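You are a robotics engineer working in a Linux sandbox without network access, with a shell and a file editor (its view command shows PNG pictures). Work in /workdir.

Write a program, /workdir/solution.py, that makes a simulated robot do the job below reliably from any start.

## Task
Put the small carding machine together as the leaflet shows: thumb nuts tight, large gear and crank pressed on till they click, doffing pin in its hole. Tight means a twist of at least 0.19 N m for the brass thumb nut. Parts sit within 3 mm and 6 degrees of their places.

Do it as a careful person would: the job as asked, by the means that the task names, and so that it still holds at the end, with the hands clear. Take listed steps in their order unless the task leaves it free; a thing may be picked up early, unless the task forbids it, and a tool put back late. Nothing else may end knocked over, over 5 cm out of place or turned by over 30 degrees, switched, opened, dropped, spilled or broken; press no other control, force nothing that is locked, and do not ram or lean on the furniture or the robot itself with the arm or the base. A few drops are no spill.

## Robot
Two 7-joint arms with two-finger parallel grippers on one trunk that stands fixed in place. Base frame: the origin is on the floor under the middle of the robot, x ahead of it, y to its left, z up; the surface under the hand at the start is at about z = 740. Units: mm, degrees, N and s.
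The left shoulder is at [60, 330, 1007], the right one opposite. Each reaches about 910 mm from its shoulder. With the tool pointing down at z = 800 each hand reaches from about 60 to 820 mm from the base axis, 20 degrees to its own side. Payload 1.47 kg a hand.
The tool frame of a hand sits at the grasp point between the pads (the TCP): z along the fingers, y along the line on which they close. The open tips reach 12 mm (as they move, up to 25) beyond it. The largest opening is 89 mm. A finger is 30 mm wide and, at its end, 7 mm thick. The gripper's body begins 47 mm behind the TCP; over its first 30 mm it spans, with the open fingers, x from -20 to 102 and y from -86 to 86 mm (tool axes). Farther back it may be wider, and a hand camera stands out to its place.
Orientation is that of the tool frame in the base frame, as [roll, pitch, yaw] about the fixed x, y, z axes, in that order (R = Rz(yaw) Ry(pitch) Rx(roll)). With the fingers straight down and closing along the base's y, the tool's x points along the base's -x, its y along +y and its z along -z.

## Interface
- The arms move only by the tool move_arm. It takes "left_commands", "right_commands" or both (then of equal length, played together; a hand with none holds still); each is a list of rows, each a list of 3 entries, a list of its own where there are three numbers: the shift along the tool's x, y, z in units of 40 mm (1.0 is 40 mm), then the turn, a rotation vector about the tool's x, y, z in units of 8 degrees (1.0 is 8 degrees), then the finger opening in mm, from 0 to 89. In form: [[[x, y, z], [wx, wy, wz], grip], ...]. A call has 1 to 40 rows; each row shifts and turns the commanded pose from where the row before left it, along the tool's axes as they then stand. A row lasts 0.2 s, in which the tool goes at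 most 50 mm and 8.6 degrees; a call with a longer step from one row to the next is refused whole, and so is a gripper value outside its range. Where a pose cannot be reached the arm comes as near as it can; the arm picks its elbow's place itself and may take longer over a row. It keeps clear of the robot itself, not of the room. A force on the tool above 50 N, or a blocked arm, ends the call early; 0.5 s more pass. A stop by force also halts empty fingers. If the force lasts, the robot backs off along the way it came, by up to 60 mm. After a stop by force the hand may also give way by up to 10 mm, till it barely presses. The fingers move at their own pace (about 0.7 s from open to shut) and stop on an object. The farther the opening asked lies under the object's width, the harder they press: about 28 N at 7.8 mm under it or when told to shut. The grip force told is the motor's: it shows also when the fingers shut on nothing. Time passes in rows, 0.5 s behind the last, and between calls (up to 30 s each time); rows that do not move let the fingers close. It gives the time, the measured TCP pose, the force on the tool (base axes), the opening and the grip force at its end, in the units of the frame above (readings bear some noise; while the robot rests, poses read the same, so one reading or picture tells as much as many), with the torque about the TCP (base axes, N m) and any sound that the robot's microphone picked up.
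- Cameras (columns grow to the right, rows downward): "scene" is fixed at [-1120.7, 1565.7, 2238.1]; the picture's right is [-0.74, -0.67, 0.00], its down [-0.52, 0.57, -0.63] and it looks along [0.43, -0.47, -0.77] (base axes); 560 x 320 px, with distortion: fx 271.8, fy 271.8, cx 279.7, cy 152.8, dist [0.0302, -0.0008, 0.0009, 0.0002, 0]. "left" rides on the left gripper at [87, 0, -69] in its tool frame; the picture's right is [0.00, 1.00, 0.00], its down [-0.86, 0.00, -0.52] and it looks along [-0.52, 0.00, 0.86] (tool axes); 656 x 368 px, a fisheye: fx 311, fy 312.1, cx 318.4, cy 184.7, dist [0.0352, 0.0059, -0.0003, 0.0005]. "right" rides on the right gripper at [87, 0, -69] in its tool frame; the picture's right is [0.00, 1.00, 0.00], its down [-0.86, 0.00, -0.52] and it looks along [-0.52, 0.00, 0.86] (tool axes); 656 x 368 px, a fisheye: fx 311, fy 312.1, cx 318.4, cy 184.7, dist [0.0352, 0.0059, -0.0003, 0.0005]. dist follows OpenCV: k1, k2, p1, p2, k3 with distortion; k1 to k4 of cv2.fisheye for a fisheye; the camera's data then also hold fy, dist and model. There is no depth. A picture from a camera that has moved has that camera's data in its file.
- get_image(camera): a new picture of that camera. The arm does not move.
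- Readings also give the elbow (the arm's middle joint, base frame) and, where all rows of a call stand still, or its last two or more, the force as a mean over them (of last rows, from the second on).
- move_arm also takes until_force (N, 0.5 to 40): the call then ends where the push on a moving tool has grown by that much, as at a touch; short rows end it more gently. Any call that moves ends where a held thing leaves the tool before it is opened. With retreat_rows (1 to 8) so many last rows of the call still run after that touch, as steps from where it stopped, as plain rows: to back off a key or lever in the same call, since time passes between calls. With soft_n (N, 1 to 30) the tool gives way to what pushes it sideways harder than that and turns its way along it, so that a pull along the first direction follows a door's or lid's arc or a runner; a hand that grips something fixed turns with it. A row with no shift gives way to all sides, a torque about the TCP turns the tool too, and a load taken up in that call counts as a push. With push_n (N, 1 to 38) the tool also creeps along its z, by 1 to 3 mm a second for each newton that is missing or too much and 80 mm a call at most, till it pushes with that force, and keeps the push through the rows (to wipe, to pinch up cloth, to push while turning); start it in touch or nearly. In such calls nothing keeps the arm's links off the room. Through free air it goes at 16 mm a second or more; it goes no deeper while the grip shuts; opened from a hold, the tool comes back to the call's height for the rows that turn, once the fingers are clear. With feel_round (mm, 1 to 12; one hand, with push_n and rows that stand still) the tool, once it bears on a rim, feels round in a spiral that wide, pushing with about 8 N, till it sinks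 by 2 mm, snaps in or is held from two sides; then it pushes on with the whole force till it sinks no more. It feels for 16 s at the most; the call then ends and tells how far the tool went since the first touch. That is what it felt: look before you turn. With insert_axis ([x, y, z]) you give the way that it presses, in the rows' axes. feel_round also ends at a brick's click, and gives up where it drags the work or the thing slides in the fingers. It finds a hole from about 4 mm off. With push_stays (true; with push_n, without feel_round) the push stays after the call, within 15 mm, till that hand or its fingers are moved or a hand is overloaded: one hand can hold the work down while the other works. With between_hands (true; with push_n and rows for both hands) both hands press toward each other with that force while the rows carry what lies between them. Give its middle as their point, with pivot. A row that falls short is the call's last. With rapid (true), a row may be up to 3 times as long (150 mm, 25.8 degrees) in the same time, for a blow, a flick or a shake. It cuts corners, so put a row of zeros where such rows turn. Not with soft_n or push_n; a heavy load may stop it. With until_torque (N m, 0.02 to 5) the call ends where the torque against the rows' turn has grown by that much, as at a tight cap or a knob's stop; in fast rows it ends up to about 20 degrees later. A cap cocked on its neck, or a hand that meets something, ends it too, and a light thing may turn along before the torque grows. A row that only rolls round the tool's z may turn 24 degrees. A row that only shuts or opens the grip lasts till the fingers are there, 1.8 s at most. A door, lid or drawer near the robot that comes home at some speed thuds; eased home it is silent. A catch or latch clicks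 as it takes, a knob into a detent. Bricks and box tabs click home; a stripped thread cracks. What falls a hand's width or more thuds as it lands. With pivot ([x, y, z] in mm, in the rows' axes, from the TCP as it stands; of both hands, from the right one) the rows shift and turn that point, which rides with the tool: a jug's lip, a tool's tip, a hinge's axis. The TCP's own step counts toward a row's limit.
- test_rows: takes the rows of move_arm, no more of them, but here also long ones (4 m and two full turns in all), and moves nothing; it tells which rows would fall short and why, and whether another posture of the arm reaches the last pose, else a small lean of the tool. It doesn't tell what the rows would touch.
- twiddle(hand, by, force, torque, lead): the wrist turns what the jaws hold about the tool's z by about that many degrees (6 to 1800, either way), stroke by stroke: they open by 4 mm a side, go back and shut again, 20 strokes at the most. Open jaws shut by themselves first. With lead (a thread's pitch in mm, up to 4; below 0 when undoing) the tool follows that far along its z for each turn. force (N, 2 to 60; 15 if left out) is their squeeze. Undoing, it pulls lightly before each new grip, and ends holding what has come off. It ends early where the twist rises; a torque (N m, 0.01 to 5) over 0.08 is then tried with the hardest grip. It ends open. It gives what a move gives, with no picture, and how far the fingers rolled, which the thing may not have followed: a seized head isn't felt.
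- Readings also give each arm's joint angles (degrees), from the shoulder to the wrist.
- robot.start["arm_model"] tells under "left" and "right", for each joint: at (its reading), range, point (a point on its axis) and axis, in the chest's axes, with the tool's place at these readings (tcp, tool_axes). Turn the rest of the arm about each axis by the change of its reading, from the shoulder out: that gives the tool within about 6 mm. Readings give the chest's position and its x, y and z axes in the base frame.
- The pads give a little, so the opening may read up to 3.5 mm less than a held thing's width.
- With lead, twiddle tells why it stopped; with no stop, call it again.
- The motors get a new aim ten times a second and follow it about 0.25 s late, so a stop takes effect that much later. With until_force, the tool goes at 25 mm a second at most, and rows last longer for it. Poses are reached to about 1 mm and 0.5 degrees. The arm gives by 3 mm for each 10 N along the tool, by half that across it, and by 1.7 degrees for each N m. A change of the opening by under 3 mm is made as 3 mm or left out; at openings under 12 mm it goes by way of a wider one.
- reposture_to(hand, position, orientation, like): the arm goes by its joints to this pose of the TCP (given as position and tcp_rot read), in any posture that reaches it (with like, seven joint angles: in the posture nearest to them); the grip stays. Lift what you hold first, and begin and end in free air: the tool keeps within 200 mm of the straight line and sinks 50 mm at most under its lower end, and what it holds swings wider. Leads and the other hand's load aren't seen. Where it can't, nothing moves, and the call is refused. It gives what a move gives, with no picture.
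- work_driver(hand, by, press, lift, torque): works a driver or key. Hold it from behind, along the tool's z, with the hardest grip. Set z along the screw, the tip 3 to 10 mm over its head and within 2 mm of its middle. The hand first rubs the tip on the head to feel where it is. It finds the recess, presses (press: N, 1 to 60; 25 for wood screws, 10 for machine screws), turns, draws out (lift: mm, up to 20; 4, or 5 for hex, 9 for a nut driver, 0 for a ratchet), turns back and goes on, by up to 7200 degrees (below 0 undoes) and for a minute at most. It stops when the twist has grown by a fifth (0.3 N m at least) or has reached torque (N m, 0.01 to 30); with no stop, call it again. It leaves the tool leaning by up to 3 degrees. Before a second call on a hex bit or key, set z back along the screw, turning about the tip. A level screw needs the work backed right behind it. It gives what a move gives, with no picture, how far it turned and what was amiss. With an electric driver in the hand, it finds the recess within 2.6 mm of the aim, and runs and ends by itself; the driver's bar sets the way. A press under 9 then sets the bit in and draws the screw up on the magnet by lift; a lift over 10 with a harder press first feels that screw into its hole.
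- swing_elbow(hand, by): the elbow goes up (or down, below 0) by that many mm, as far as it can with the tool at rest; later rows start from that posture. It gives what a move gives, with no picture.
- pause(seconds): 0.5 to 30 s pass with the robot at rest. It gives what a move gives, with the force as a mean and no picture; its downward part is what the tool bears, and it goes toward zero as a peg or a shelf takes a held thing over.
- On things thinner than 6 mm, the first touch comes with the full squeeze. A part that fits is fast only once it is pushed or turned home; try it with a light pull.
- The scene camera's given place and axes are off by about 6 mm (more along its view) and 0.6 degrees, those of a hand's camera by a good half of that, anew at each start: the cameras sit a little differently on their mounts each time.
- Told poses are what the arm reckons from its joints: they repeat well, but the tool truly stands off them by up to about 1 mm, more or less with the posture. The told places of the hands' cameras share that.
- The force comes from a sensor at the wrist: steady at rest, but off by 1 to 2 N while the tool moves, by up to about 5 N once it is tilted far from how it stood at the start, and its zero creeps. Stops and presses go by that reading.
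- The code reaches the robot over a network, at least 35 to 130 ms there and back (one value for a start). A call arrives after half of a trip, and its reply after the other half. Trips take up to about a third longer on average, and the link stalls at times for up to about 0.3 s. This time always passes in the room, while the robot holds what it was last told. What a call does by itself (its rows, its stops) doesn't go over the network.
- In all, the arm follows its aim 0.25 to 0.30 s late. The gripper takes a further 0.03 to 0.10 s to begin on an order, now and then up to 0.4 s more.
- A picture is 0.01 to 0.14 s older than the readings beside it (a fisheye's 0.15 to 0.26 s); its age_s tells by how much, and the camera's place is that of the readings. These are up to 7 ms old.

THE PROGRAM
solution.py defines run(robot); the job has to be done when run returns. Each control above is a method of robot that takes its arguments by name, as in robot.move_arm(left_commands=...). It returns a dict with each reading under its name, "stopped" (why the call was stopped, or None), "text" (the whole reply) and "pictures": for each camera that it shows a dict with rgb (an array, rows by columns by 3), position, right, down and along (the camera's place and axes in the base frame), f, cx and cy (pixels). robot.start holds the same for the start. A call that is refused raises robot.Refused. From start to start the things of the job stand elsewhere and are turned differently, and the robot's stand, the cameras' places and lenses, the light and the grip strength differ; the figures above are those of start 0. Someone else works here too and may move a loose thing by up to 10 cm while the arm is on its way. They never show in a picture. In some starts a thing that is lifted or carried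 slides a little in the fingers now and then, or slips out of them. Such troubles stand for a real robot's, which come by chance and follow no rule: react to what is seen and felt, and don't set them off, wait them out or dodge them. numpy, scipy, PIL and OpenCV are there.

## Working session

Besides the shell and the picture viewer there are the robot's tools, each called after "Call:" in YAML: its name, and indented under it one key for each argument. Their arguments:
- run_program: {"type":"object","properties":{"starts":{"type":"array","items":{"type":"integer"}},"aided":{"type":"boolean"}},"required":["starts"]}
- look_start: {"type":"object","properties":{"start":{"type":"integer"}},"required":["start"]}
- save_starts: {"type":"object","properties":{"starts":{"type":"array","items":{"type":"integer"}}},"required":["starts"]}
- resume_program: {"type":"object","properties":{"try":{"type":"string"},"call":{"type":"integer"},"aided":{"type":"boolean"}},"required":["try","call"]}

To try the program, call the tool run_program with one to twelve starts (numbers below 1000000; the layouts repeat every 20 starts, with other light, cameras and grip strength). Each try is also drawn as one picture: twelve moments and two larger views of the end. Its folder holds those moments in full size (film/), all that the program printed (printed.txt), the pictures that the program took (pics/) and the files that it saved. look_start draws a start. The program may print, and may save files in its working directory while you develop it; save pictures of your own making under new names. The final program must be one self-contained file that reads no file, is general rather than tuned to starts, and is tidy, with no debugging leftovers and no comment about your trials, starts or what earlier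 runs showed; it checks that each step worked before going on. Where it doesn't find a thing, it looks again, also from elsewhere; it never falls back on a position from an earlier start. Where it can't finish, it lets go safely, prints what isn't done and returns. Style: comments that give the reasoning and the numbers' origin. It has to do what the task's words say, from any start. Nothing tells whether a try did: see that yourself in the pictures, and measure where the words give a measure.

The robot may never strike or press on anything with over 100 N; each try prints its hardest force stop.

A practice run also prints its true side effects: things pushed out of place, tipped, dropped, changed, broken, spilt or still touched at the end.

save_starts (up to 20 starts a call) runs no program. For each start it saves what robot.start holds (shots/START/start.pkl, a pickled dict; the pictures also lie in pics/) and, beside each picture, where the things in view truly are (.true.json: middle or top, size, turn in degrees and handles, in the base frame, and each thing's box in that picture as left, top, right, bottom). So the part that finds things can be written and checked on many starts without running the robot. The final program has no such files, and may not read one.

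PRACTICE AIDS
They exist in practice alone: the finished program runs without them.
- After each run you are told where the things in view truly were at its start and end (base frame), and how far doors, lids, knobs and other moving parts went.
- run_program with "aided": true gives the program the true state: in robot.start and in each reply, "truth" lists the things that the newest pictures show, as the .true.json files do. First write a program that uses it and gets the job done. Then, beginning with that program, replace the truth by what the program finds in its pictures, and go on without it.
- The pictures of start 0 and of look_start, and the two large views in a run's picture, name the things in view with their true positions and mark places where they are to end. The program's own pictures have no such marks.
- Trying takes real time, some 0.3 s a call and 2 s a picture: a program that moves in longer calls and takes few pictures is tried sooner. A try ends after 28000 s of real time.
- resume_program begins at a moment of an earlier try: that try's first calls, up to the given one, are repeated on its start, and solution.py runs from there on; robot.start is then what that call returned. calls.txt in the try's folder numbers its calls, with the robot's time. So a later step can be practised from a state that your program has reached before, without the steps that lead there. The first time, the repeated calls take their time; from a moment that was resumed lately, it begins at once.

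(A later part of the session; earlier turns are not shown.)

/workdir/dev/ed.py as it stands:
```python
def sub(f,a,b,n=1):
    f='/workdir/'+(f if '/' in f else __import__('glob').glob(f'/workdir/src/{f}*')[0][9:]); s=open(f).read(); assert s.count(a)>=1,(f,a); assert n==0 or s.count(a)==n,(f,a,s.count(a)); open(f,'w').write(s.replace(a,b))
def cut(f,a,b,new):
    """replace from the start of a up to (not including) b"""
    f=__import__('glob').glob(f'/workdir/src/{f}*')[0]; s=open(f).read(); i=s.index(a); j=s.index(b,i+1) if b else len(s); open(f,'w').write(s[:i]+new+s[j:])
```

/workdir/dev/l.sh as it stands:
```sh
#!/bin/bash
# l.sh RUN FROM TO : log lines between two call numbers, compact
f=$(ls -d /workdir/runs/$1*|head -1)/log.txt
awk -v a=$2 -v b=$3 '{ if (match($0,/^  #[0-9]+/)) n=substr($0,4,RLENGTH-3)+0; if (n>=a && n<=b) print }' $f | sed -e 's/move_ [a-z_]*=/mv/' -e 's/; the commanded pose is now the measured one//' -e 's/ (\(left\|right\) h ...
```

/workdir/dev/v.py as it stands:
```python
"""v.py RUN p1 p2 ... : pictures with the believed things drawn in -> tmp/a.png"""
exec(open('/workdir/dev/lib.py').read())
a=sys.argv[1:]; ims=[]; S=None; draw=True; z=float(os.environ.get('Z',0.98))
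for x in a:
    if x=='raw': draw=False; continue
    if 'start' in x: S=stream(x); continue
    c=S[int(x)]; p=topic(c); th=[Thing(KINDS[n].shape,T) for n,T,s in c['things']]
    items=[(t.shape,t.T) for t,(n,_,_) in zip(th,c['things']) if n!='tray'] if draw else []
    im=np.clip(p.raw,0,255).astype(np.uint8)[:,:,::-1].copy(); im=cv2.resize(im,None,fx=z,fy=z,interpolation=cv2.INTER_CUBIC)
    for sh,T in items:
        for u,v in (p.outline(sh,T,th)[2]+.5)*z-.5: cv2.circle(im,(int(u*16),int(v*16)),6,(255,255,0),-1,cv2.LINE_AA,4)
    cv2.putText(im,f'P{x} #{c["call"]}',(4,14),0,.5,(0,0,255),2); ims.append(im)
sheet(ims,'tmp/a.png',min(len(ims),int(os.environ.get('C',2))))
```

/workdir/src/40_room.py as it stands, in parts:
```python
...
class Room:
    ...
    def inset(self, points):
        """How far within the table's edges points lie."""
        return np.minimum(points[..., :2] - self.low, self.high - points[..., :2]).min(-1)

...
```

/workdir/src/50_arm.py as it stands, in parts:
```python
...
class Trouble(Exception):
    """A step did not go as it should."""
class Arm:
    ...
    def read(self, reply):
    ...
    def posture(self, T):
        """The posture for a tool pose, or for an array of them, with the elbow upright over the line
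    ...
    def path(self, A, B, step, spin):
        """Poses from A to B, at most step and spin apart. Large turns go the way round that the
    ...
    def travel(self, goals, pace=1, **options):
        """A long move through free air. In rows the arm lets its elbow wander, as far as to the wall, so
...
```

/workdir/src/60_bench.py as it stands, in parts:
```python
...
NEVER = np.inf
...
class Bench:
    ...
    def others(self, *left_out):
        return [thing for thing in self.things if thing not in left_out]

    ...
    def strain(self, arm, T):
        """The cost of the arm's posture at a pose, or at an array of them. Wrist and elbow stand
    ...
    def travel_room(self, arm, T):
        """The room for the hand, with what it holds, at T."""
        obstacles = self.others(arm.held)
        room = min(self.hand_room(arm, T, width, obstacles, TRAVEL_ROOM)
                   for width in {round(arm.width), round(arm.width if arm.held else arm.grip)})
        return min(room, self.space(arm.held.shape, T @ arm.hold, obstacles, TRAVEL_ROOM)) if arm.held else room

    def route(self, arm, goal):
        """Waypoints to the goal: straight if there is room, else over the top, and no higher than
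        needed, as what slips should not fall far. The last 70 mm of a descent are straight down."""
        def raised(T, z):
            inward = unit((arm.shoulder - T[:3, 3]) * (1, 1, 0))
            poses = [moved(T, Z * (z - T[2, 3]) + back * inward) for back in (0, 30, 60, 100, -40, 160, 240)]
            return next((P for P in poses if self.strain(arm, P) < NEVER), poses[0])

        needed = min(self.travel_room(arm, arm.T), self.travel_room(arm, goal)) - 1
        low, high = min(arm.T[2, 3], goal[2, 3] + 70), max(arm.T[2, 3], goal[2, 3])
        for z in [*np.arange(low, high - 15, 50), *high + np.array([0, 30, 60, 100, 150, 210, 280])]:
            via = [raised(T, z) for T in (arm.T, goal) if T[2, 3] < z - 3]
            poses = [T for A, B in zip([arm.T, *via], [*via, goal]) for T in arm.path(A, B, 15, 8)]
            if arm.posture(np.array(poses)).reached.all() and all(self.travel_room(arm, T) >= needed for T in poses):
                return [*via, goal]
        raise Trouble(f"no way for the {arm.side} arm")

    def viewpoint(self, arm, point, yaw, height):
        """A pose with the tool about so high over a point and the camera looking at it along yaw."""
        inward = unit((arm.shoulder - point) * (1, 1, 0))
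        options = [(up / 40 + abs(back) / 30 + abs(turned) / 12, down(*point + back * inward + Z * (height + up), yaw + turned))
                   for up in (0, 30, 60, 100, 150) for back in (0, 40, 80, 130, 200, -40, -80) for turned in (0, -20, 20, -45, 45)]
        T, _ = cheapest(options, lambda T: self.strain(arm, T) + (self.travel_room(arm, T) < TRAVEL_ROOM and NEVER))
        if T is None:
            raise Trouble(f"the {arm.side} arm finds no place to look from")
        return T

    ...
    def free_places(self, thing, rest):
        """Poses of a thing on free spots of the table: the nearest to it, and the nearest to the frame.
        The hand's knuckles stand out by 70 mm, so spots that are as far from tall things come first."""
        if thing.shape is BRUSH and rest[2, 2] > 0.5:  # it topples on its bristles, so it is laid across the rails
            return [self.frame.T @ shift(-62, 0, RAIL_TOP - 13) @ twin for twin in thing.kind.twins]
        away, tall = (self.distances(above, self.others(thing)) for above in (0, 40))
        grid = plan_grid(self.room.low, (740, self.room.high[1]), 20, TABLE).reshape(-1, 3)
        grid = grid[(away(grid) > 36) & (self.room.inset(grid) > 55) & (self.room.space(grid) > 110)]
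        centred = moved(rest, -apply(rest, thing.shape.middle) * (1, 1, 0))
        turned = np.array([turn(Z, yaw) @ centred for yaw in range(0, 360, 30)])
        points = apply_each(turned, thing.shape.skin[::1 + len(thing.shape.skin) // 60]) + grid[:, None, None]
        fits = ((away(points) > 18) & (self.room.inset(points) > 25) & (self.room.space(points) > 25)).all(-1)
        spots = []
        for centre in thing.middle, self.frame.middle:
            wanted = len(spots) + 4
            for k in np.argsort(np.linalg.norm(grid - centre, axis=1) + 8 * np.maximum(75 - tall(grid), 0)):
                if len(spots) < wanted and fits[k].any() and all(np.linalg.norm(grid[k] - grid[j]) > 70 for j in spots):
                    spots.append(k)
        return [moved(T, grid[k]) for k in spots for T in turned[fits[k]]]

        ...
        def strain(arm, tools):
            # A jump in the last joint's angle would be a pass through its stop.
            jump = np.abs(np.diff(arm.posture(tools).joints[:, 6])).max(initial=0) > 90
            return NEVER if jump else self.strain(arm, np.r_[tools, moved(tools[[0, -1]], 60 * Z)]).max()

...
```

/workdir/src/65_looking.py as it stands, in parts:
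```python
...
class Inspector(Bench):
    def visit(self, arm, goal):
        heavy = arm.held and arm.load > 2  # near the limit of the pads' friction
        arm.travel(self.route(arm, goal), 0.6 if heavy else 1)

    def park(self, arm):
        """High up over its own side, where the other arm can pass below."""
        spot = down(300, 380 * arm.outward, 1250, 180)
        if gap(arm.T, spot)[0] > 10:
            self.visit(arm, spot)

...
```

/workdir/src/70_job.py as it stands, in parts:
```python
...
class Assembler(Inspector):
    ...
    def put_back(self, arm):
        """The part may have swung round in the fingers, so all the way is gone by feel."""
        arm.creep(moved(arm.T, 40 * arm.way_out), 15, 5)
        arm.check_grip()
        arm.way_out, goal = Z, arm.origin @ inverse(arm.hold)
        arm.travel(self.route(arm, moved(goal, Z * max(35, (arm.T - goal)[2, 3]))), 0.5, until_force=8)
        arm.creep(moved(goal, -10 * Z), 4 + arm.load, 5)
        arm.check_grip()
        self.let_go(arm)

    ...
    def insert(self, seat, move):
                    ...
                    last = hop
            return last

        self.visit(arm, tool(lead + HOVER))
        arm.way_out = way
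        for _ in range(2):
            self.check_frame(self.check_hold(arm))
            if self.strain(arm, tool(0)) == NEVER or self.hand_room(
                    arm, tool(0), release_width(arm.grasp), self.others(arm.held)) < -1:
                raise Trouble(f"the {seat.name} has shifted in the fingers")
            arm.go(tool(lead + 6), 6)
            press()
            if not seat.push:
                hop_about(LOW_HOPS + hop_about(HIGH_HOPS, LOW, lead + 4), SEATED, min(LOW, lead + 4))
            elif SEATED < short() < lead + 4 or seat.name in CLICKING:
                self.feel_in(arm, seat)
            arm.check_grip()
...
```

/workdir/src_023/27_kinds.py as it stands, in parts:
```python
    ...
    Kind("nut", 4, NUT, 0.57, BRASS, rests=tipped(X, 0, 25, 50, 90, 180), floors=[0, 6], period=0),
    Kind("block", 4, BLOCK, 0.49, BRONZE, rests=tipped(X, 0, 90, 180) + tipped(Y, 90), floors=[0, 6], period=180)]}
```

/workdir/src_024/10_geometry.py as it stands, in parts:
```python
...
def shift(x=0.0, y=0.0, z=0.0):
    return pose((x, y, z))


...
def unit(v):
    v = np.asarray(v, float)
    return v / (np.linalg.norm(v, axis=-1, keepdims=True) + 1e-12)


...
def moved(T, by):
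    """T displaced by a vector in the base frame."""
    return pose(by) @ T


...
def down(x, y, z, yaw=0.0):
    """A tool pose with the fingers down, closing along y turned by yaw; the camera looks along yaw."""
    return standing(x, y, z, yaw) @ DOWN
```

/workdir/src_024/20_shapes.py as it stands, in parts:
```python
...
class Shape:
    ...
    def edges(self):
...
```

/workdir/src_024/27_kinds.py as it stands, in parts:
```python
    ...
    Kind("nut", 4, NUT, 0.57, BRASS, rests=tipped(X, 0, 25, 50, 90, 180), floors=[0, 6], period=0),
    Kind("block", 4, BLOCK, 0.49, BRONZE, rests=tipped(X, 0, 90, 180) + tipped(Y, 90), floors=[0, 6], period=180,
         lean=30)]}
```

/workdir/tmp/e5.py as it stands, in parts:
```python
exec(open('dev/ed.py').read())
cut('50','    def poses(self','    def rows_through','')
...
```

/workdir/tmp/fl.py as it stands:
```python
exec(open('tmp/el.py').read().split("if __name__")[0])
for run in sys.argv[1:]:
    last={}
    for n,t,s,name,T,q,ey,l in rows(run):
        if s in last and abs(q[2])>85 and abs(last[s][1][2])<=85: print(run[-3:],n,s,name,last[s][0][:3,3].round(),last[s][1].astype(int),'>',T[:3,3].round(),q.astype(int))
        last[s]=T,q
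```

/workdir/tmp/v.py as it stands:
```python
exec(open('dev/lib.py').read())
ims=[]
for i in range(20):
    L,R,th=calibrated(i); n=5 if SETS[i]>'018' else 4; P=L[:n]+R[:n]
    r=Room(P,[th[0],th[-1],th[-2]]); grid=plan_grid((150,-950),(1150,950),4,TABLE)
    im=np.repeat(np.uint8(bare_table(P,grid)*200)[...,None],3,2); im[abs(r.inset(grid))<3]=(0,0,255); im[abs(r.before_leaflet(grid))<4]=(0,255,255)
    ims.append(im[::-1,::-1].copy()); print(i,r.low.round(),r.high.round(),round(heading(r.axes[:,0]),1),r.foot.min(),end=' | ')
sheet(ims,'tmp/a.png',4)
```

```bash
cd /workdir; python3 dev/v.py 025_start112 raw 80 82 025_start130 raw 0 2>/dev/null; W=150 dev/l.sh 025_start130 395 465 1 | grep -E '^!!|^refit|^hold|^confirm|==|^fetched|image|STOP' | cut -c1-170 | awk '/image/{printf "%s:%s ", $1,$4; next} {print ""; print}' | grep -v '^$'; W=150 dev/l.sh 025_start114 210 320 1 | grep -E '^!!|^refit|^hold|^confirm|==|^fetched|image|STOP' | cut -c1-170 | awk '/image/{printf "%s:%s ", $1,$4; next} {print ""; print}' | grep -v '^$'
```

```text
!! DROP roller <[555.5,-60.1,906.1] hx-50.8 z[-0.771,-0.636,-0.035]> in frame [62.2,-162.4,165.83]
!! Trying again,as dropped roller.
#402:P90 #404:P91 #406:P92 
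refit roller True <[410.5,4.3,759.3] hx-72.6 z[-0.954,-0.299,0]> by [-139.7,68.8,1.3,-0,0,-72.6] w 0.43 [0,0.38,0.47]
#408:P93 #410:P94 #412:P95 #414:P96 
refit roller True <[411.8,4.3,760] hx-72.8 z[-0.955,-0.295,0.019]> by [1.3,0,0.7,-0.3,1,-0.2] w 0.42 [0.41,0.44]
#416:P97 
refit roller True <[411.6,4.5,760.3] hx-72.8 z[-0.955,-0.296,0.021]> by [-0.1,0.2,0.3,-0,0.1,0] w 0.41 [0.4,0.42,0.4]
fetched roller right final True tilt 14.96 goal <[485.6,105.6,818] hx-5.6 z[-0.097,-0.995,0]>
!! Trying again,as no way for the right arm.
#427:P98 #431:P99 #433:P100 #435:P101 
refit roller True <[415.6,4.4,760.3] hx-73.9 z[-0.961,-0.278,-0]> by [2.4,-2.7,0.9,-0.2,-0.9,-1.5] w 0.42 [0.39,0.43]
#437:P102 
refit roller True <[415.5,4.5,760.3] hx-73.8 z[-0.96,-0.279,-0]> by [-0,0.1,-0,0,-0,0.1] w 0.41 [0.39,0.43,0.36]
fetched roller right final True tilt 14.8 goal <[484.9,105.1,818] hx-5.7 z[-0.099,-0.995,0]>
!! Trying again,as no way for the right arm.
#448:P103 #452:P104 #454:P105 #456:P106 
refit roller True <[418.8,4.9,760.3] hx-74.4 z[-0.963,-0.269,0.018]> by [1.6,-1.8,1.1,-0.6,1.1,-0.7] w 0.4 [0.38,0.44]
#458:P107 
refit roller True <[418.8,4.8,760.4] hx-74.4 z[-0.963,-0.269,-0]> by [-0,-0.1,0.2,0.3,-1,0] w 0.38 [0.38,0.41,0.34]
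fetched roller right final True tilt 14.6 goal <[485.4,105.1,818] hx-5.7 z[-0.099,-0.995,0]>
!! STOPPED at step 7 no way for the right arm
fetched block left final True tilt 0.22 goal <[466.2,124.6,802.2] hx0 z[-0,-0,1]>
!! DROP block <[465.7,124.5,849.9] hx-0.1 z[-0.002,0.002,1]> in frame [-19.52,61,120.87]
!! Trying again,as dropped block.
#222:P45 #226:P46 #230:P47 
refit block True <[451.4,161.6,757.5] hx-125.4 z[0.988,0.127,-0.088]> by [-14.2,37,17.5,-10.5,94.4,1.4] w 0.57 [0.71,0.45,0.46]
#234:P48 #238:P49 #242:P50 #246:P51 
refit block True <[451,161.5,758.1] hx-133.5 z[0.985,0.123,-0.124]> by [-0.4,-0,0.6,-0.7,2.1,-0.2] w 0.52 [0.51,0.51]
#250:P52 
refit block True <[451,161.5,758.4] hx-134.5 z[0.985,0.124,-0.123]> by [0.1,0,0.3,0.3,-0,0.1] w 0.5 [0.51,0.51,0.33]
fetched block left final False tilt 11.44 goal <[375,-85,740] hx0 z[0,0,1]>
!! Trying again,as no way for the left arm.
#265:P53 #269:P54 #273:P55 #277:P56 
refit block True <[452.3,162,756.8] hx-96 z[0.988,0.152,-0.023]> by [1.2,-0.1,-1.1,1.3,-5.7,1.1] w 0.48 [0.49,0.47]
#281:P57 
refit block True <[451.3,162,758] hx-131.8 z[0.986,0.136,-0.097]> by [-1,0,1.1,-0.3,4.2,-0.9] w 0.53 [0.52,0.53,0.5]
fetched block left final False tilt 11.84 goal <[375,-85,740] hx0 z[0,0,1]>
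!! Trying again,as no way for the left arm.
#296:P58 #300:P59 #304:P60 #308:P61 
refit block True <[450.5,161.9,757.7] hx-136.5 z[0.986,0.122,-0.112]> by [-1.1,-0.1,-1.2,-0,1.1,-0.6] w 0.52 [0.52,0.5]
#312:P62 
refit block True <[450.6,161.9,758] hx-136.1 z[0.986,0.123,-0.112]> by [0.1,0,0.3,-0,-0,0.1] w 0.49 [0.52,0.5,0.29]
fetched block left final False tilt 11.8 goal <[375,-85,740] hx0 z[0,0,1]>
!! STOPPED at step 4 no way for the left arm
```

```bash
cd /workdir; cat > dev/k.sh <<'E'
#!/bin/bash
# k.sh RUN FROM TO : key lines only
W=${W:-150} /workdir/dev/l.sh $1 $2 $3 1 | grep -E '^!!|^refit|^hold|^confirm|==|^fetched|image|STOP|^frame|^note' | sed -e 's/ M \[[^]]*\]//' -e 's/ q \[.*STOP/ STOP/' | awk '/ image /{p=p" "$4; c=$1; next} {if(p!="")printf "(%s%s) ",c,p; p=""; print}'
E
chmod +x dev/k.sh; dev/k.sh 025_start116 192 330; dev/k.sh 025_start117 415 480
```

```text
(#192 P47) confirm block [0.5,-0.4,0.9,-0.1,-0.1,0.1] w 0.52
confirm block [0.8,-0.5,1.5,0,-0.5,0] w 0.53
== STEP 3 block call 192 real 627 cpu 82
(#196 P48 P49) refit block True <[565.4,168.5,764] hx109.6 z[-0.804,-0.595,-0]> by [18.4,10.8,1.5,7.6,5.6,178.1] w 0.48 [0.28,0.43]
!! Trying again,as no way was found to grip the block.
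(#200 P50 P51) frame left True <[560.3,-22.8,740] hx-0.3 z[-0,0,1]> by [0.2,0,0,-0,-0,0] w 0.7
(#204 P52 P53) refit block True <[546.9,156.6,763.1] hx-176.6 z[0.808,0.589,-0]> by [-18.5,-11.9,-0.8,0,-0,179.6] w 0.51 [0.37,0.57]
(#206 P54) refit block True <[546.9,156.6,763.3] hx-114.3 z[0.808,0.589,-0]> by [-0,0,0.1,-0,-0,-0] w 0.54 [0.38,0.57,0.59]
fetched block left final False tilt 44.8 goal <[429,395,752.4] hx90 z[1,-0,0]>
(#220 P55 P56) refit block True <[413.5,379.7,752.2] hx95 z[0.996,0.088,0]> by [-15.5,-15.3,-0.2,0,-0,5] w 0.53 [0.58,0.47]
(#222 P57) refit block True <[413.9,379.6,752.8] hx95.3 z[0.996,0.092,0]> by [0.4,-0,0.6,0,-0,0.2] w 0.52 [0.56,0.47,0.51]
fetched block left final False tilt 0.22 goal <[440,395,740] hx-90 z[0,0,1]>
(#234 P58 P59) refit block True <[439.8,393.2,753.4] hx-90.9 z[-1,0.016,0]> by [-0.2,-1.8,13.4,-0.7,-90,-0.7] w 0.61 [0.6,0.6]
(#236 P60) refit block True <[439.7,393.2,753.2] hx-90.8 z[-1,0.014,0]> by [-0.1,0.1,-0.2,0,0,0.1] w 0.59 [0.61,0.61,0.54]
fetched block left final False tilt 0.22 goal <[440,395,740] hx-90 z[0,0,1]>
(#248 P61 P62) refit block True <[438.7,394.6,752.9] hx-90.3 z[-1,0.005,0]> by [-1.3,-0.4,12.9,-0.2,-90,-0.2] w 0.6 [0.59,0.58]
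(#250 P63) refit block True <[439,394.7,753.5] hx-90.4 z[-1,0.007,0]> by [0.4,0.1,0.6,-0,0,-0.1] w 0.59 [0.58,0.59,0.58]
fetched block left final False tilt 0.42 goal <[440,395,740] hx-90 z[0,0,1]>
(#262 P64 P65) refit block True <[439.4,394.9,753.3] hx-90.8 z[-1,0.014,-0]> by [-0.6,-0.1,13.3,-0.6,-90,-0.6] w 0.59 [0.58,0.6]
(#264 P66) refit block True <[439.2,394.9,753] hx-90.6 z[-1,0.01,0]> by [-0.2,0,-0.4,0,0,0.2] w 0.6 [0.59,0.61,0.57]
fetched block left final False tilt 0.41 goal <[440,395,740] hx-90 z[0,0,1]>
(#276 P67 P68) refit block True <[438.2,394.7,752.6] hx-90.9 z[-1,0.015,0]> by [-1.8,-0.3,12.6,-0.7,-90,-0.7] w 0.6 [0.62,0.57]
(#278 P69) refit block True <[438.4,394.7,753.2] hx-90.8 z[-1,0.013,-0]> by [0.2,0.1,0.6,0,-0,0.1] w 0.59 [0.59,0.58,0.57]
fetched block left final False tilt 0.14 goal <[440,395,740] hx-90 z[0,0,1]>
(#290 P70 P71) refit block True <[438.2,393,753.1] hx-89.9 z[-1,-0.001,0]> by [-1.8,-2,13.1,0.1,-90,0.1] w 0.6 [0.59,0.59]
(#292 P72) refit block True <[438.1,393.2,753] hx-89.8 z[-1,-0.004,0]> by [-0,0.1,-0.1,0,0,0.2] w 0.59 [0.59,0.6,0.56]
fetched block left final False tilt 0.32 goal <[440,395,740] hx-90 z[0,0,1]>
(#304 P73 P74) refit block True <[438.8,394.4,753.1] hx-90.4 z[-1,0.007,-0]> by [-1.2,-0.6,13.1,-0.3,-90,-0.3] w 0.6 [0.59,0.61]
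(#306 P75) refit block True <[438.7,394.6,752.8] hx-90 z[-1,-0.001,0]> by [-0.2,0.2,-0.3,0,0,0.4] w 0.61 [0.6,0.59,0.62]
fetched block left final False tilt 0.32 goal <[440,395,740] hx-90 z[0,0,1]>
(#318 P76 P77) refit block True <[439.5,395.1,753.4] hx-90.7 z[-1,0.012,0]> by [-0.5,0.1,13.4,-0.5,-90,-0.5] w 0.58 [0.57,0.58]
(#320 P78) refit block True <[439.4,395.2,753.1] hx-90.5 z[-1,0.008,0]> by [-0.2,0.1,-0.3,0,-0,0.2] w 0.59 [0.57,0.58,0.59]
fetched block left final False tilt 0.22 goal <[440,395,740] hx-90 z[0,0,1]>
!! STOPPED at step 3 it was tried too often
!! DROP pan <[418.3,66.6,850.7] hx10.1 z[0,-0.002,1]> in frame [-96.3,0.35,131.7]
!! Trying again,as dropped pan.
(#431 P84 P85 P86) refit pan True <[423.3,62.9,751.3] hx-170.3 z[-0,-0,1]> by [5,-3.6,11.3,0,0,-170.3] w 0.51 [0.62,0.52,0.42]
(#439 P87 P88) frame left True <[513.6,82.3,740] hx9.7 z[0,0,1]> by [0.3,-0,0,0,0,-0] w 0.7
(#447 P89 P90) refit pan True <[415.7,75.5,751.5] hx-170.5 z[0.02,-0.021,1]> by [-7.5,12.5,0.2,1.2,1.2,-0.2] w 0.41 [0.24,0.72]
!! Trying again,as no way was found to grip the pan.
(#455 P91 P92) frame left True <[513.3,82.3,740] hx9.6 z[0,0,1]> by [-0.3,-0.1,-0,0,0,-0] w 0.68
(#463 P93 P94) refit pan True <[416.5,74.2,750.5] hx-170.1 z[-0,0,1]> by [0.8,-1.3,-1,-1.2,-1.2,0.4] w 0.46 [0.26,0.75]
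!! Trying again,as no way was found to grip the pan.
(#471 P95 P96) frame left True <[513.5,82.4,740] hx9.7 z[0,-0,1]> by [0.2,0.1,0,0,0,0] w 0.7
(#479 P97 P98) refit pan True <[417.6,73.1,749.8] hx-170.2 z[-0.018,-0.011,1]> by [1.1,-1.1,-0.7,0.6,-1,-0.1] w 0.45 [0.25,0.8]
!! STOPPED at step 5 no way was found to grip the pan
```

```bash
cd /workdir; python3 dev/v.py 025_start112 raw 80 82 025_start116 59 60 025_start117 89 90; W=200 dev/l.sh 025_start116 236 246
```

```text
refit block True <[439.7,393.2,753.2] hx-90.8 z[-1,0.014,0]> by [-0.1,0.1,-0.2,0,0,0.1] w 0.59 [0.61,0.61,0.54]
  #237 t517 l mv3 [428.6,393.8,800] [-179.7,0,89.2] F [-0.2,0.1,-0.7] w 33.8 0 q [-6,0,-4,148,0,32,79]
  #238 t519 l mv7 until_f=5 [428.1,392.8,778.9] [179.9,0.2,89.2] F [-0.2,0.3,-0.8] w 33.8 0.1 q [-6,4,-4,149,1,27,78]
  #239 t520 l mv2 [428.1,392.8,779] [179.9,0.2,89.2] F [-0.2,0.4,-0.5] w 21.6 27.5 q [-6,4,-4,149,1,27,78]
  #240 t523 l mv9 until_f=15 [428.4,393.2,813.9] [179.9,0.2,89.2] F [0,0.3,-1.8] w 21.6 27.9 q [-6,-2,-4,148,0,34,79]
fetched block left final False tilt 0.22 goal <[440,395,740] hx-90 z[0,0,1]>
  #241 t525 l mv9 [464.9,394.7,814.1] [-120.1,-0.3,89.8] F [-0.1,0.1,-1.7] w 21.6 28.4 q [-3,52,-4,75,-4,113,83]
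  #242 t529 l mv15 until_f=4.4 [465,394.8,773.8] [-120.1,0.2,89.8] F [-0.1,0.2,-1.5] w 21.6 28 q [-3,56,-4,74,-3,109,83]
  #243 t530 l mv2 [465.5,394.8,775] [-120.2,0.1,90.1] F [-1.6,0,2.3] w 27.7 0.1 q [-3,56,-4,74,-3,109,83]
  #244 t532 l mv5 [504.4,395.1,796] [-119.9,0.1,90.1] F [-0.2,0.1,-0.8] w 28.1 0 q [-3,65,-4,55,-3,120,83]
  #245 t535 l mv11 [439.9,395.2,839] [179.9,0,44.7] F [0,0.4,-0.8] w 28.1 0 q [-10,-4,0,145,0,39,35]
```

View /workdir/tmp/a.png

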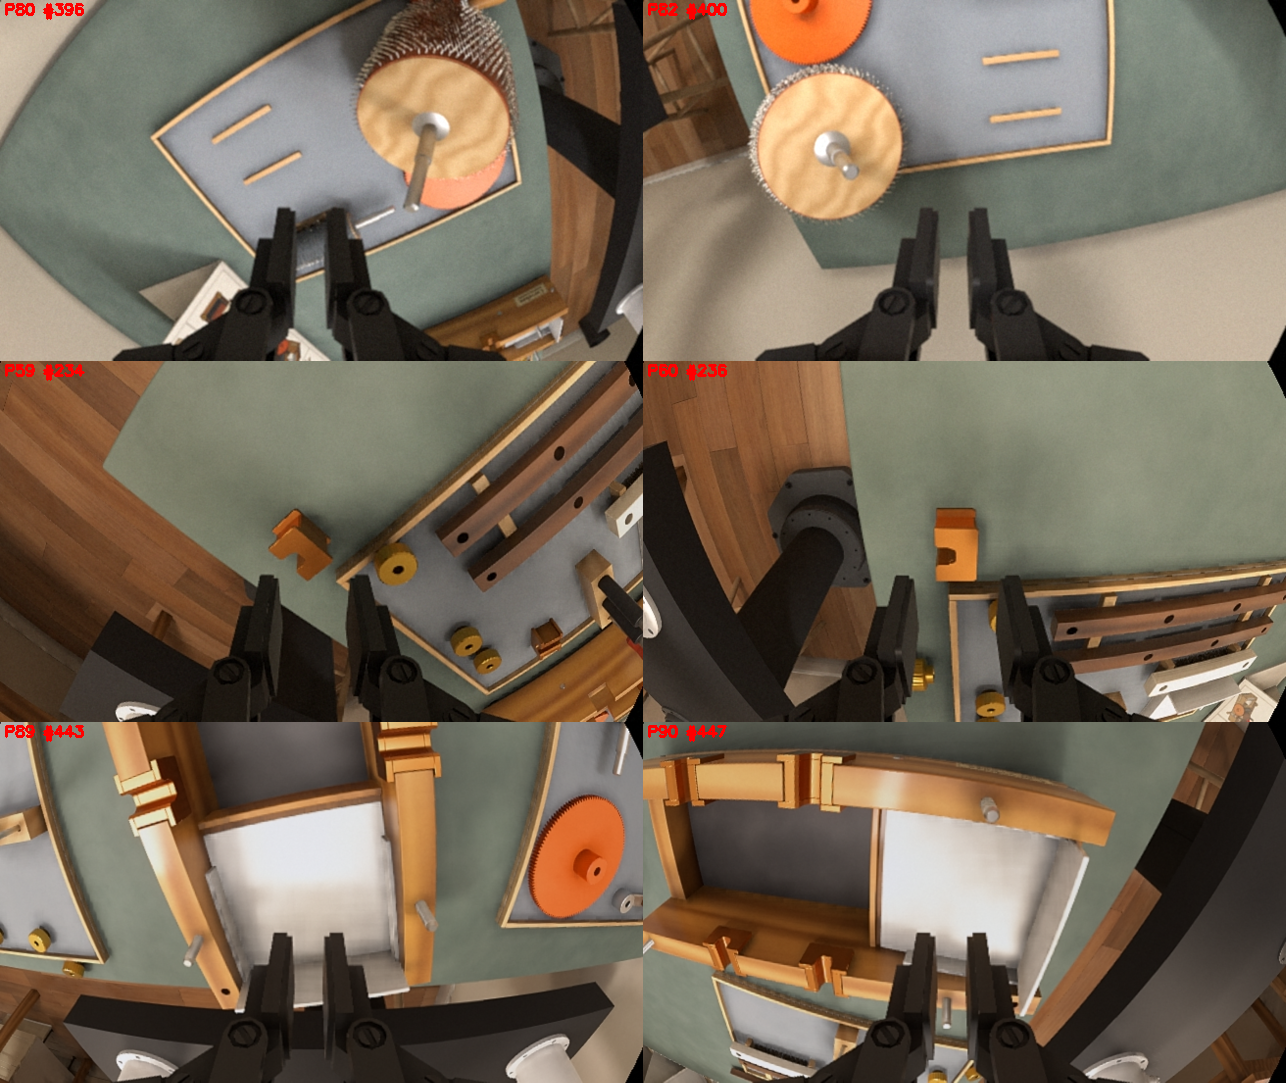

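```bash
cd /workdir; cp -r src src_025; cat > tmp/e6.py <<'E'
exec(open('dev/ed.py').read())
cut('60','    def route(self, arm, goal):','    def viewpoint(','''    def route(self, arm, goal):
        """Waypoints to the goal, and whether the way is tight. It goes straight if there is room, else over
        the top, and no higher than needed, as what slips should not fall far. The last 70 mm of a descent
        are straight down. Under an overhang, the hand first backs out or last goes in along its fingers."""
        def raised(T, z):
            inward = unit((arm.shoulder - T[:3, 3]) * (1, 1, 0))
            poses = [moved(T, Z * (z - T[2, 3]) + back * inward) for back in (0, 30, 60, 100, -40, 160, 240)]
            return next((P for P in poses if self.strain(arm, P) < NEVER), poses[0])

        def fits(T, tight):
            at_an_end = min(np.linalg.norm((T - end)[:2, 3]) for end in (arm.T, goal)) < 20
            return self.travel_room(arm, T) >= (min(needed, -1) if tight and at_an_end else needed)

        needed = min(self.travel_room(arm, arm.T), self.travel_room(arm, goal)) - 1
        for tight, out, into in itertools.product((False, True), (0, 70), (0, 70)):
            ends = arm.T @ shift(0, 0, -out), goal @ shift(0, 0, -into)
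            low, high = min(ends[0][2, 3], ends[1][2, 3] + 70), max(T[2, 3] for T in ends)
            for z in [*np.arange(low, high - 15, 50), *high + np.array([0, 30, 60, 100, 150, 210, 280])]:
                via = [*ends[:1][:out], *[raised(T, z) for T in ends if T[2, 3] < z - 3], *ends[1:][:into]]
                poses = [T for A, B in zip([arm.T, *via], [*via, goal]) for T in arm.path(A, B, 15, 8)]
                if arm.posture(np.array(poses)).reached.all() and all(fits(T, tight) for T in poses):
                    return [*via, goal], tight
        raise Trouble(f"no way for the {arm.side} arm")

''')
cut('65','    def visit(self, arm, goal):','    def park(','''    def visit(self, arm, goal, by_feel=False):
        goals, tight = self.route(arm, goal)
        if by_feel or tight:
            arm.travel(goals, 0.5, until_force=9)
        else:
            heavy = arm.held and arm.load > 2  # near the limit of the pads' friction
            arm.travel(goals, 0.6 if heavy else 1)

''')
sub('70','''        arm.travel(self.route(arm, moved(goal, Z * max(35, (arm.T - goal)[2, 3]))), 0.5, until_force=8)
''','''        self.visit(arm, moved(goal, Z * max(35, (arm.T - goal)[2, 3])), by_feel=True)
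''')
sub('70','self.others(arm.held)) < -1:','self.others(arm.held)) < -3:')
sub('60','''8 * np.maximum(75 - tall(grid), 0)):''','''8 * np.maximum(75 - tall(grid), 0)
                                + 4 * np.maximum(120 - self.room.inset(grid), 0)):''')
sub('60','''The hand's knuckles stand out by 70 mm, so spots that are as far from tall things come first."""''','''The hand's knuckles stand out by 70 mm, so spots that are as far from tall things come first; and
        what is let go may roll, so do those well within the table's edges."""''')
sub('27','''floors=[0, 6], period=180,
         lean=30)]}''','''floors=[0, 6], period=180)]}''')
E
python3 tmp/e6.py; python3 dev/build.py --until 3; cat tmp/r.py; cat dev/par.sh; sed -n 1,117p src/10_geometry.py | grep -E '^def|^import|^from|^[A-Z]'
```

```text
2201 lines
# every kind in every rest on a free spot: is there a chain of moves?
import sys; A=sys.argv[1:]; sys.argv=sys.argv[:1]
exec(open('tmp/p.py').read().split("if __name__")[0])
i=int(A[0]); b=bench(i); done=set(); rng=np.random.default_rng(i)
for seat in SEATS:
    t=b.loose(seat.name)[0]
    if seat.name not in done and (len(A)<2 or seat.name[:2] in A[1:]):
        done.add(seat.name); k=t.kind; T0=t.T
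        for n,R in enumerate(k.rests):
            side=seat.name in GEAR_TRAY
            G=b.free_places(t,R); G=[g for g in G if (g[1,3]<b.frame.T[1,3])==side] or G
            t.T=G[rng.integers(len(G))]; t.T=moved(t.T,Z*(4 if seat.name in('drum','roller') else 0)); out=[]
            for _ in range(4):
                t1=time.time(); m,c=b.plan_next(t,seat)
                out.append((f'{m.arm.side[0]}{c:.0f} {tilt_of(t.T@m.grasp.T):.0f}>{tilt_of(m.goal@m.grasp.put):.0f}' if m else 'NONE')+f'({time.time()-t1:.0f}s)')
                if not m or m.grasp.final: break
                t.T=m.goal
            print(f'{seat.name}{n}:{angle_between(R[2,:3],k.rests[0][2,:3]):.0f}',' '.join(out),end=' | ',flush=True); t.T=T0
        print()
    t.seat=seat.T; b.move_frame(b.frame.T)
#!/bin/bash
# par.sh script : runs it on the 20 layouts, two at a time
export OMP_NUM_THREADS=1 OPENBLAS_NUM_THREADS=1
python3 $1 0 1 2 3 4 5 6 7 8 9 > tmp/o1 2>&1 & python3 $1 10 11 12 13 14 15 16 17 18 19 > tmp/o2 2>&1; wait; cat tmp/o1 tmp/o2
import collections
import contextlib
import copy
import functools
import itertools
import re
import cv2
import numpy as np
from scipy import ndimage
from scipy.spatial.transform import Rotation
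X, Y, Z = np.eye(3)
TABLE = 740.0
def pose(place=(0, 0, 0), axes=None):
def shift(x=0.0, y=0.0, z=0.0):
def turn(axis, angle):
def inverse(T):
def apply(T, points):
def apply_each(poses, points):
def unit(v):
def dot(a, b):
def moved(T, by):
def nudge(x):
def rotation_vector(T):
def gap(A, B):
def angle_between(a, b):
def angle_about(axis, a, b):
def between(A, B, share):
def heading(v):
def wrap(angle):
def swing(a, b):
def standing(x, y, z, yaw=0.0):
DOWN = turn(Y, 180)
def down(x, y, z, yaw=0.0):
```

Call:
run_program:
  starts: [119,113]

```text
start 119: the program ran to its end; ended at 424 s after 263 calls; force stops 0; side effects: none; picture: runs/026_start119/film.png
truly, at the start (base frame, mm): carder frame middle [461.0, 130.0, 792.0], turned -161.0 degrees; bronze bearing block middle [391.0, 441.0, 757.0], turned -84.0 degrees; bronze bearing block middle [352.0, 377.0, 757.0], turned -84.0 degrees; bronze bearing block middle [336.0, 436.0, 757.0], turned -84.0 degrees; bronze bearing block middle [302.0, 327.0, 757.0], turned -84.0 degrees; white feed pan middle [537.0, 379.0, 767.0], turned -84.0 degrees; small toothed roller middle [530.0, -186.0, 767.0], turned -101.0 degrees; large toothed drum middle [499.0, -308.0, 800.0], turned -101.0 degrees; dark cap rail middle [441.0, 546.0, 759.0], turned 6.0 degrees; black brush post middle [415.0, 403.0, 795.0], turned -84.0 degrees; dark cap rail middle [445.0, 502.0, 759.0], turned 6.0 degrees; black brush post middle [418.0, 368.0, 795.0], turned -84.0 degrees; small orange gear middle [362.0, -307.0, 755.0], turned -101.0 degrees; small packing brush middle [506.0, 462.0, 760.0], turned -84.0 degrees; red doffing pin middle [424.0, 330.0, 805.0], turned -85.0 degrees; brass thumb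 nut middle [382.0, 336.0, 755.0], turned 13.0 degrees
truly, at the end (base frame, mm): carder frame middle [460.0, 132.0, 792.0], turned 5.0 degrees; bronze bearing block middle [525.0, 77.0, 813.0], turned -175.0 degrees; bronze bearing block middle [352.0, 377.0, 757.0], turned -84.0 degrees; bronze bearing block middle [514.0, 198.0, 813.0], turned -176.0 degrees; bronze bearing block middle [302.0, 327.0, 757.0], turned -84.0 degrees; white feed pan middle [537.0, 379.0, 767.0], turned -84.0 degrees; small toothed roller middle [530.0, -186.0, 767.0], turned -101.0 degrees; large toothed drum middle [499.0, -308.0, 800.0], turned -101.0 degrees; dark cap rail middle [441.0, 546.0, 759.0], turned 6.0 degrees; black brush post middle [415.0, 403.0, 795.0], turned -84.0 degrees; dark cap rail middle [445.0, 502.0, 759.0], turned 6.0 degrees; black brush post middle [418.0, 368.0, 795.0], turned -84.0 degrees; small orange gear middle [362.0, -307.0, 755.0], turned -101.0 degrees; small packing brush middle [506.0, 462.0, 760.0], turned -84.0 degrees; red doffing pin middle [424.0, 330.0, 805.0], turned -85.0 degrees; brass thumb nut middle [382.0, 336.0, 755.0], turned 13.0 degrees
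#257 done 3

start 113: the program ran to its end; ended at 335 s after 214 calls; force stops 0; side effects: none; picture: runs/026_start113/film.png
truly, at the start (base frame, mm): carder frame middle [543.0, 13.0, 792.0], turned 1.0 degrees; bronze bearing block middle [502.0, 270.0, 757.0], turned -90.0 degrees; bronze bearing block middle [457.0, 210.0, 757.0], turned -90.0 degrees; bronze bearing block middle [447.0, 270.0, 757.0], turned -90.0 degrees; bronze bearing block middle [427.0, 165.0, 757.0], turned 165.0 degrees; white feed pan middle [641.0, 194.0, 767.0], turned -90.0 degrees; small toothed roller middle [610.0, -355.0, 767.0], turned -90.0 degrees; large toothed drum middle [604.0, -480.0, 800.0], turned -90.0 degrees; dark cap rail middle [562.0, 369.0, 759.0], turned 0.0 degrees; black brush post middle [522.0, 230.0, 795.0], turned -90.0 degrees; dark cap rail middle [562.0, 325.0, 759.0], turned 0.0 degrees; black brush post middle [522.0, 194.0, 795.0], turned -90.0 degrees; small orange gear middle [469.0, -506.0, 755.0], turned -90.0 degrees; small packing brush middle [619.0, 279.0, 760.0], turned -90.0 degrees; red doffing pin middle [524.0, 156.0, 805.0], turned -90.0 degrees; brass thumb nut middle [460.0, 406.0, 751.0], turned -76.0 degrees
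truly, at the end (base frame, mm): carder frame middle [510.0, 13.0, 792.0], turned -1.0 degrees; bronze bearing block middle [569.0, -49.0, 813.0], turned 178.0 degrees; bronze bearing block middle [457.0, 210.0, 757.0], turned -90.0 degrees; bronze bearing block middle [571.0, 73.0, 813.0], turned 179.0 degrees; bronze bearing block middle [427.0, 165.0, 757.0], turned 165.0 degrees; white feed pan middle [641.0, 194.0, 767.0], turned -90.0 degrees; small toothed roller middle [610.0, -355.0, 767.0], turned -90.0 degrees; large toothed drum middle [604.0, -480.0, 800.0], turned -90.0 degrees; dark cap rail middle [562.0, 369.0, 759.0], turned 0.0 degrees; black brush post middle [522.0, 230.0, 795.0], turned -90.0 degrees; dark cap rail middle [562.0, 325.0, 759.0], turned 0.0 degrees; black brush post middle [522.0, 194.0, 795.0], turned -90.0 degrees; small orange gear middle [469.0, -506.0, 755.0], turned -90.0 degrees; small packing brush middle [619.0, 279.0, 760.0], turned -90.0 degrees; red doffing pin middle [524.0, 156.0, 805.0], turned -90.0 degrees; brass thumb nut middle [460.0, 406.0, 751.0], turned -76.0 degrees
#208 done 3
```

```bash
cd /workdir; W=175 dev/l.sh 026_start119 150 215 1 | sed -e 's/ M \[[^]]*\]//' | grep -v ' image ' | cut -c1-150; python3 tmp/fl.py 026
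```

```text
  #150 t256 r repos [428.7,-147.3,1092.4] [179.8,0.1,-10.6] F [-0.1,-0.5,-0.2] w 25.6 0 q [25,-13,1,110,0,83,37] ely -335
  #151 t257 r repos [471.2,-68.7,1038.9] [180,0,-14] F [0,-0.2,-0.3] w 25.6 0 q [27,2,5,103,0,75,47] ely -298
  #152 t258 r repos [501.2,-13.3,1002.4] [-179.9,0,-16.3] F [-0.2,-0.3,-0.2] w 25.6 0.1 q [35,13,1,95,0,72,52] ely -262
  #153 t259 r repos [531.8,42.5,964.6] [179.8,0.2,-18.8] F [0.3,-0.2,-0.5] w 25.6 0.2 q [37,26,2,82,-1,72,58] ely -222
  #154 t262 r mv6 [531.3,43,894] [-179.9,-0.1,-18.8] F [0.2,-0.5,-0.1] w 35.7 0 q [37,29,2,90,-1,61,58] ely -216
  #156 t263 l mv5 [414.7,211.5,856.4] [179.9,0.2,-18.8] F [0.3,0.3,0.1] w 35.7 0.1 q [17,-8,1,146,0,42,-1] ely 326
  #157 t266 l mv7 until_f=5 [415,211.4,834.3] [-179.7,-0.1,-18.8] F [0,0,0.4] w 35.7 0 q [17,-5,1,147,0,38,0] ely 321
  #158 t267 l mv2 [415,211.3,834.5] [-179.8,-0.1,-18.9] F [0,-0.7,0.6] w 18.1 27.9 q [17,-5,1,147,0,38,0] ely 321
  #159 t268 r mv5 [531.5,42.1,855.4] [-179.9,-0.1,-19.3] F [0.3,-0.4,-0.3] w 35.7 0 q [37,31,2,93,-1,56,58] ely -210
  #160 t270 r mv7 until_f=5 [531.7,42.9,834] [-179.9,-0.1,-18.8] F [0,-0.5,-0.1] w 35.7 0.1 q [37,33,2,94,-1,53,58] ely -206
  #161 t272 r mv2 [531.7,42.8,834.2] [-179.9,-0.1,-18.9] F [0.4,0.1,0] w 18.1 27.1 q [37,33,2,94,-1,53,58] ely -206
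  #162 t274 l mv8 right_c=8 until_f=25 [415.2,211.6,858.5] [-179.8,-0.1,-18.8] F [0.2,-0.4,-8.8] w 18.1 27.9 q [17,-8,1,146,0,42,0] ely 326
        r [532.3,43,857.9] [-180,-0.1,-18.8] F [0,-0.3,-8.9] w 18.1 q [37,31,2,92,-1,56,58] ely -210
  #163 t276 l mv6 right_c=6 until_f=18 [386.5,186.2,858.1] [-179.6,0.1,4.8] F [1.1,0,-9.2] w 18.1 28.1 q [17,-12,7,149,2,43,28] ely 326
        r [561.3,78.8,857.1] [179.8,0.2,4.8] F [-0.9,-0.2,-8.5] w 18.1 q [35,41,6,76,-4,63,37] ely -192
  #164 t279 l mv10 right_c=10 until_f=18 [386.6,186.4,834.4] [-179.7,0.3,4.9] F [-1.2,1.5,-5.4] w 18.1 28 q [17,-8,7,150,1,38,28] ely 321
        r [561.7,79.4,834.3] [179.8,0,4.9] F [-1.2,-0.2,-6.3] w 18.1 q [35,43,6,78,-5,60,37] ely -189
  #165 t281 l mv2 [386.8,186.4,834.6] [-179.7,0.3,4.9] F [0.2,0.1,0.4] w 23.5 0.1 q [17,-8,7,150,1,38,28] ely 321
  #166 t283 l mv5 [386.3,185.9,877.9] [-179.5,-0.1,4.9] F [0,-0.2,0.4] w 23.5 0 q [17,-14,7,148,2,47,28] ely 330
  #167 t285 r mv2 [561.7,79.3,834.7] [179.9,0,4.8] F [0,-0.4,-0.2] w 23.5 0.1 q [35,43,6,78,-5,60,37] ely -189
  #168 t287 r mv5 [561.6,79,877.6] [179.9,0,4.8] F [-0.1,-0.2,-0.2] w 23.5 0 q [35,40,6,75,-4,65,37] ely -194
  #169 t288 r mv2 [561.7,80.1,879.7] [179.9,0,4.8] F [0.1,-0.5,0.1] w 23.5 0.1 q [35,40,6,74,-4,66,37] ely -194
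  #170 t289 r repos [531.5,27.8,922.4] [179.9,-0.1,4.3] F [0.1,-0.5,-0.1] w 23.5 0 q [32,26,6,90,-3,64,35] ely -232
  #171 t290 r repos [501.9,-24.6,963.8] [179.8,0,3.9] F [0,-0.5,-0.1] w 23.5 0.1 q [30,13,6,101,-2,66,32] ely -267
  #172 t292 r repos [466.7,-87.3,1015.1] [179.9,0,3.1] F [-0.1,-0.4,-0.3] w 23.5 0.1 q [27,-1,4,110,0,71,28] ely -305
  #173 t293 r repos [425,-160.3,1073.7] [179.8,-0.2,2.2] F [0.1,-0.4,0] w 23.5 0.1 q [24,-15,1,115,0,80,23] ely -339
  #174 t295 r repos [377.2,-243.3,1140.2] [179.8,0.1,1.4] F [0.1,-0.2,-0.1] w 23.5 0.1 q [14,-27,1,114,0,93,13] ely -349
  #175 t296 r repos [328.6,-326.6,1207.9] [179.9,0,0.6] F [0,0,-0.1] w 23.5 0.1 q [0,-32,0,106,0,107,0] ely -330
  #176 t297 r repos [299.7,-379.3,1249.6] [180,-0.1,0.1] F [0.2,-0.2,-0.2] w 23.5 0 q [-11,-32,0,98,0,114,-12] ely -309
  #177 t299 r mv2 [299.9,-380.4,1249.8] [179.9,0,0.1] F [0.1,-0.2,-0.1] w 23.5 0 q [-11,-32,0,97,0,114,-12] ely -309
  #178 t300 l repos [429.6,154.6,919.8] [-179.7,-0.2,35.7] F [0.3,0.5,0.4] w 23.5 0.1 q [20,-8,5,134,0,54,61] ely 322
  #179 t302 l repos [461.4,131.5,950.6] [179.8,-0.1,58.7] F [0.2,0,0.5] w 23.5 0.1 q [19,-3,7,124,0,60,85] ely 312
  #180 t302 l mv2 [461,131.6,950.7] [179.8,-0.1,58.6] F [0.1,0,0.2] w 23.5 0 q [19,-3,7,124,0,60,85] ely 312
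  #182 t307 l repos [461.1,131,950.6] [179.9,-0.1,-111.5] F [0.1,0,0.3] w 23.5 0.1 q [23,-3,4,123,0,60,-85] ely 313
  #183 t308 l mv2 [461.1,131,950.6] [179.9,-0.1,-111.4] F [0,0.2,0.2] w 23.5 0.1 q [23,-3,4,123,0,60,-85] ely 313
frame left True <[461.5,131.9,740] hx4.8 z[0,-0,1]> by [0.4,0.6,-0,0,0,0] w 0.71
== STEP 1 block call 184 real 342 cpu 49
  #185 t311 l repos [432.6,259.8,951.1] [180,-0.2,-71.9] F [0.4,0.1,0.2] w 23.5 0 q [9,-16,1,137,1,60,-62] ely 334
  #186 t312 l repos [412,350.1,950.6] [180,-0.1,-43.9] F [0.3,0.1,0.3] w 23.5 0 q [-4,-22,0,141,0,60,-48] ely 326
  #187 t313 l repos [391.5,440.9,950.4] [179.9,0,-16.5] F [0.1,0.2,0.2] w 23.5 0 q [-19,-22,1,142,0,61,-35] ely 308
  #188 t316 l mv7 [390.3,441.5,875.2] [179.9,0,-16.5] F [0.1,0.1,0.5] w 23.5 0.1 q [-19,-16,0,149,0,46,-35] ely 320
  #190 t318 l repos [391.1,441.1,874.9] [179.9,0,53.8] F [-0.1,0.1,0.1] w 23.5 0.1 q [-20,-16,2,149,1,46,35] ely 319
  #191 t319 l mv2 [391.1,441.1,874.9] [179.9,0,53.7] F [0.1,0.3,0] w 23.5 0 q [-20,-16,2,149,1,46,34] ely 319
refit block True <[390.8,441.3,745.9] hx95.4 z[-0,0,1]> by [-0.1,-0,0.3,-0.3,0.2,-0.2] w 0.52 [0.55,0.44]
  #193 t321 l repos [390.9,441.6,874.9] [179.9,0,95.5] F [0.3,0,0.5] w 23.5 0 q [-19,-16,1,149,0,46,77] ely 320
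  #194 t323 l mv5 [390.5,440.8,825.8] [-180,0.1,95.4] F [0.2,0.3,0.2] w 36.8 0.2 q [-19,-8,1,152,0,36,77] ely 332
refit block True <[391,441.3,746.1] hx95.7 z[-0,-0,1]> by [0.1,0,0.2,0,0,0.3] w 0.54 [0.55,0.45,0.59]
  #196 t324 l mv3 [391.6,441.1,803] [-180,0.1,95.4] F [0.1,0,0.5] w 36.8 0.1 q [-19,-4,1,153,0,31,77] ely 339
  #197 t326 l mv7 until_f=5 [390.8,441.8,781.1] [-179.8,-0.4,95.9] F [0.2,0,0.3] w 36.8 0.1 q [-19,0,1,154,-1,26,78] ely 346
  #198 t328 l mv2 [390.8,441.8,781.2] [-179.8,-0.4,95.9] F [0.2,0.2,0.6] w 24.8 27.6 q [-19,0,1,154,-1,26,78] ely 346
  #199 t330 l mv9 until_f=15 [390.5,442,815.6] [-179.9,-0.4,95.9] F [0.2,0,-0.5] w 24.8 27.9 q [-19,-7,1,153,-1,34,78] ely 335
fetched block left final True tilt 0.41 goal <[526.4,76.1,802.2] hx4.8 z[0,-0,1]>
  #200 t332 l mv4 [390.3,442.2,914.7] [-179.8,-0.4,95.9] F [0,0.1,-0.8] w 24.8 27.7 q [-19,-20,1,146,0,54,78] ely 313
  #201 t334 l repos [425.8,348.3,914.4] [-179.9,-0.4,72.3] F [0.1,0.4,-0.6] w 24.8 28.3 q [-4,-16,1,143,0,53,70] ely 327
  #202 t335 l repos [461.1,252.5,914.7] [-179.7,-0.3,48.4] F [0.2,0.3,-0.5] w 24.8 28.1 q [9,-8,2,134,0,54,60] ely 326
  #203 t336 l repos [502,143.9,914.6] [-179.9,0.1,21.3] F [0.2,0,-0.6] w 24.8 27.8 q [15,5,8,120,-1,55,45] ely 302
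  #204 t337 l repos [527.2,76.9,914.7] [179.9,-0.1,4.8] F [0.1,-0.1,-0.4] w 24.8 27.7 q [28,14,1,108,0,58,33] ely 272
  #205 t340 l mv4 [526.7,75.6,883.8] [179.9,-0.1,4.9] F [0.1,0,-0.4] w 24.8 27.7 q [28,16,1,110,0,53,34] ely 267
hold block [-0.26,-0,-0.09] [-0,-0.11,0.01] agree [0.57,0.6] frame 0.66
  #207 t341 l mv5 [526.7,75.5,864.8] [179.9,-0.1,4.9] F [0,0.2,-0.6] w 24.8 27.6 q [28,18,1,111,0,50,34] ely 263
     rel [-0.4,-0.7,27.7,-0.1,0,0.1]
  #208 t344 l mv9 until_f=3.5 [527.7,76.3,848.6] [-179.6,0.1,4.9] F [-0.1,-0.1,-0.6] w 24.8 27.7 q [28,20,1,112,-1,49,34] ely 260
     rel [0.5,0.3,11.5,0.4,0.2,0.1]
  #209 t346 l mv8 until_f=4.7 [527.1,76.4,837.3] [179.8,-0.2,4.4] F [-0.9,0.1,2.7] w 24.8 28 q [28,21,1,113,0,46,33] ely 259
     rel [0.1,0.1,0.2,-0.2,-0.1,-0.4]
  #210 t347 l mv2 [527.1,76.7,835.6] [179.8,-0.1,4.4] F [0.4,0,0.5] w 30.4 0.1 q [28,21,1,113,0,46,33] ely 259
  #211 t349 l mv5 [526.8,76.8,880.8] [179.8,-0.2,4.4] F [0.1,0.3,0.2] w 30.4 0 q [27,17,1,110,0,52,33] ely 267
  #212 t350 l mv2 [526.3,76.4,914.3] [-179.7,0.1,6.5] F [0.4,0.1,0.3] w 30.4 0.1 q [28,14,1,108,0,58,35] ely 271
  #214 t352 l repos [526.8,76.2,914.6] [180,-0.1,-63.5] F [0.3,0,0.4] w 30.4 0 q [26,14,2,108,-1,58,-35] ely 273
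  #215 t354 l mv2 [526.7,76.1,914.7] [180,-0.1,-63.4] F [0.2,0,0.3] w 30.4 0.1 q [26,14,2,108,-1,58,-34] ely 273
```

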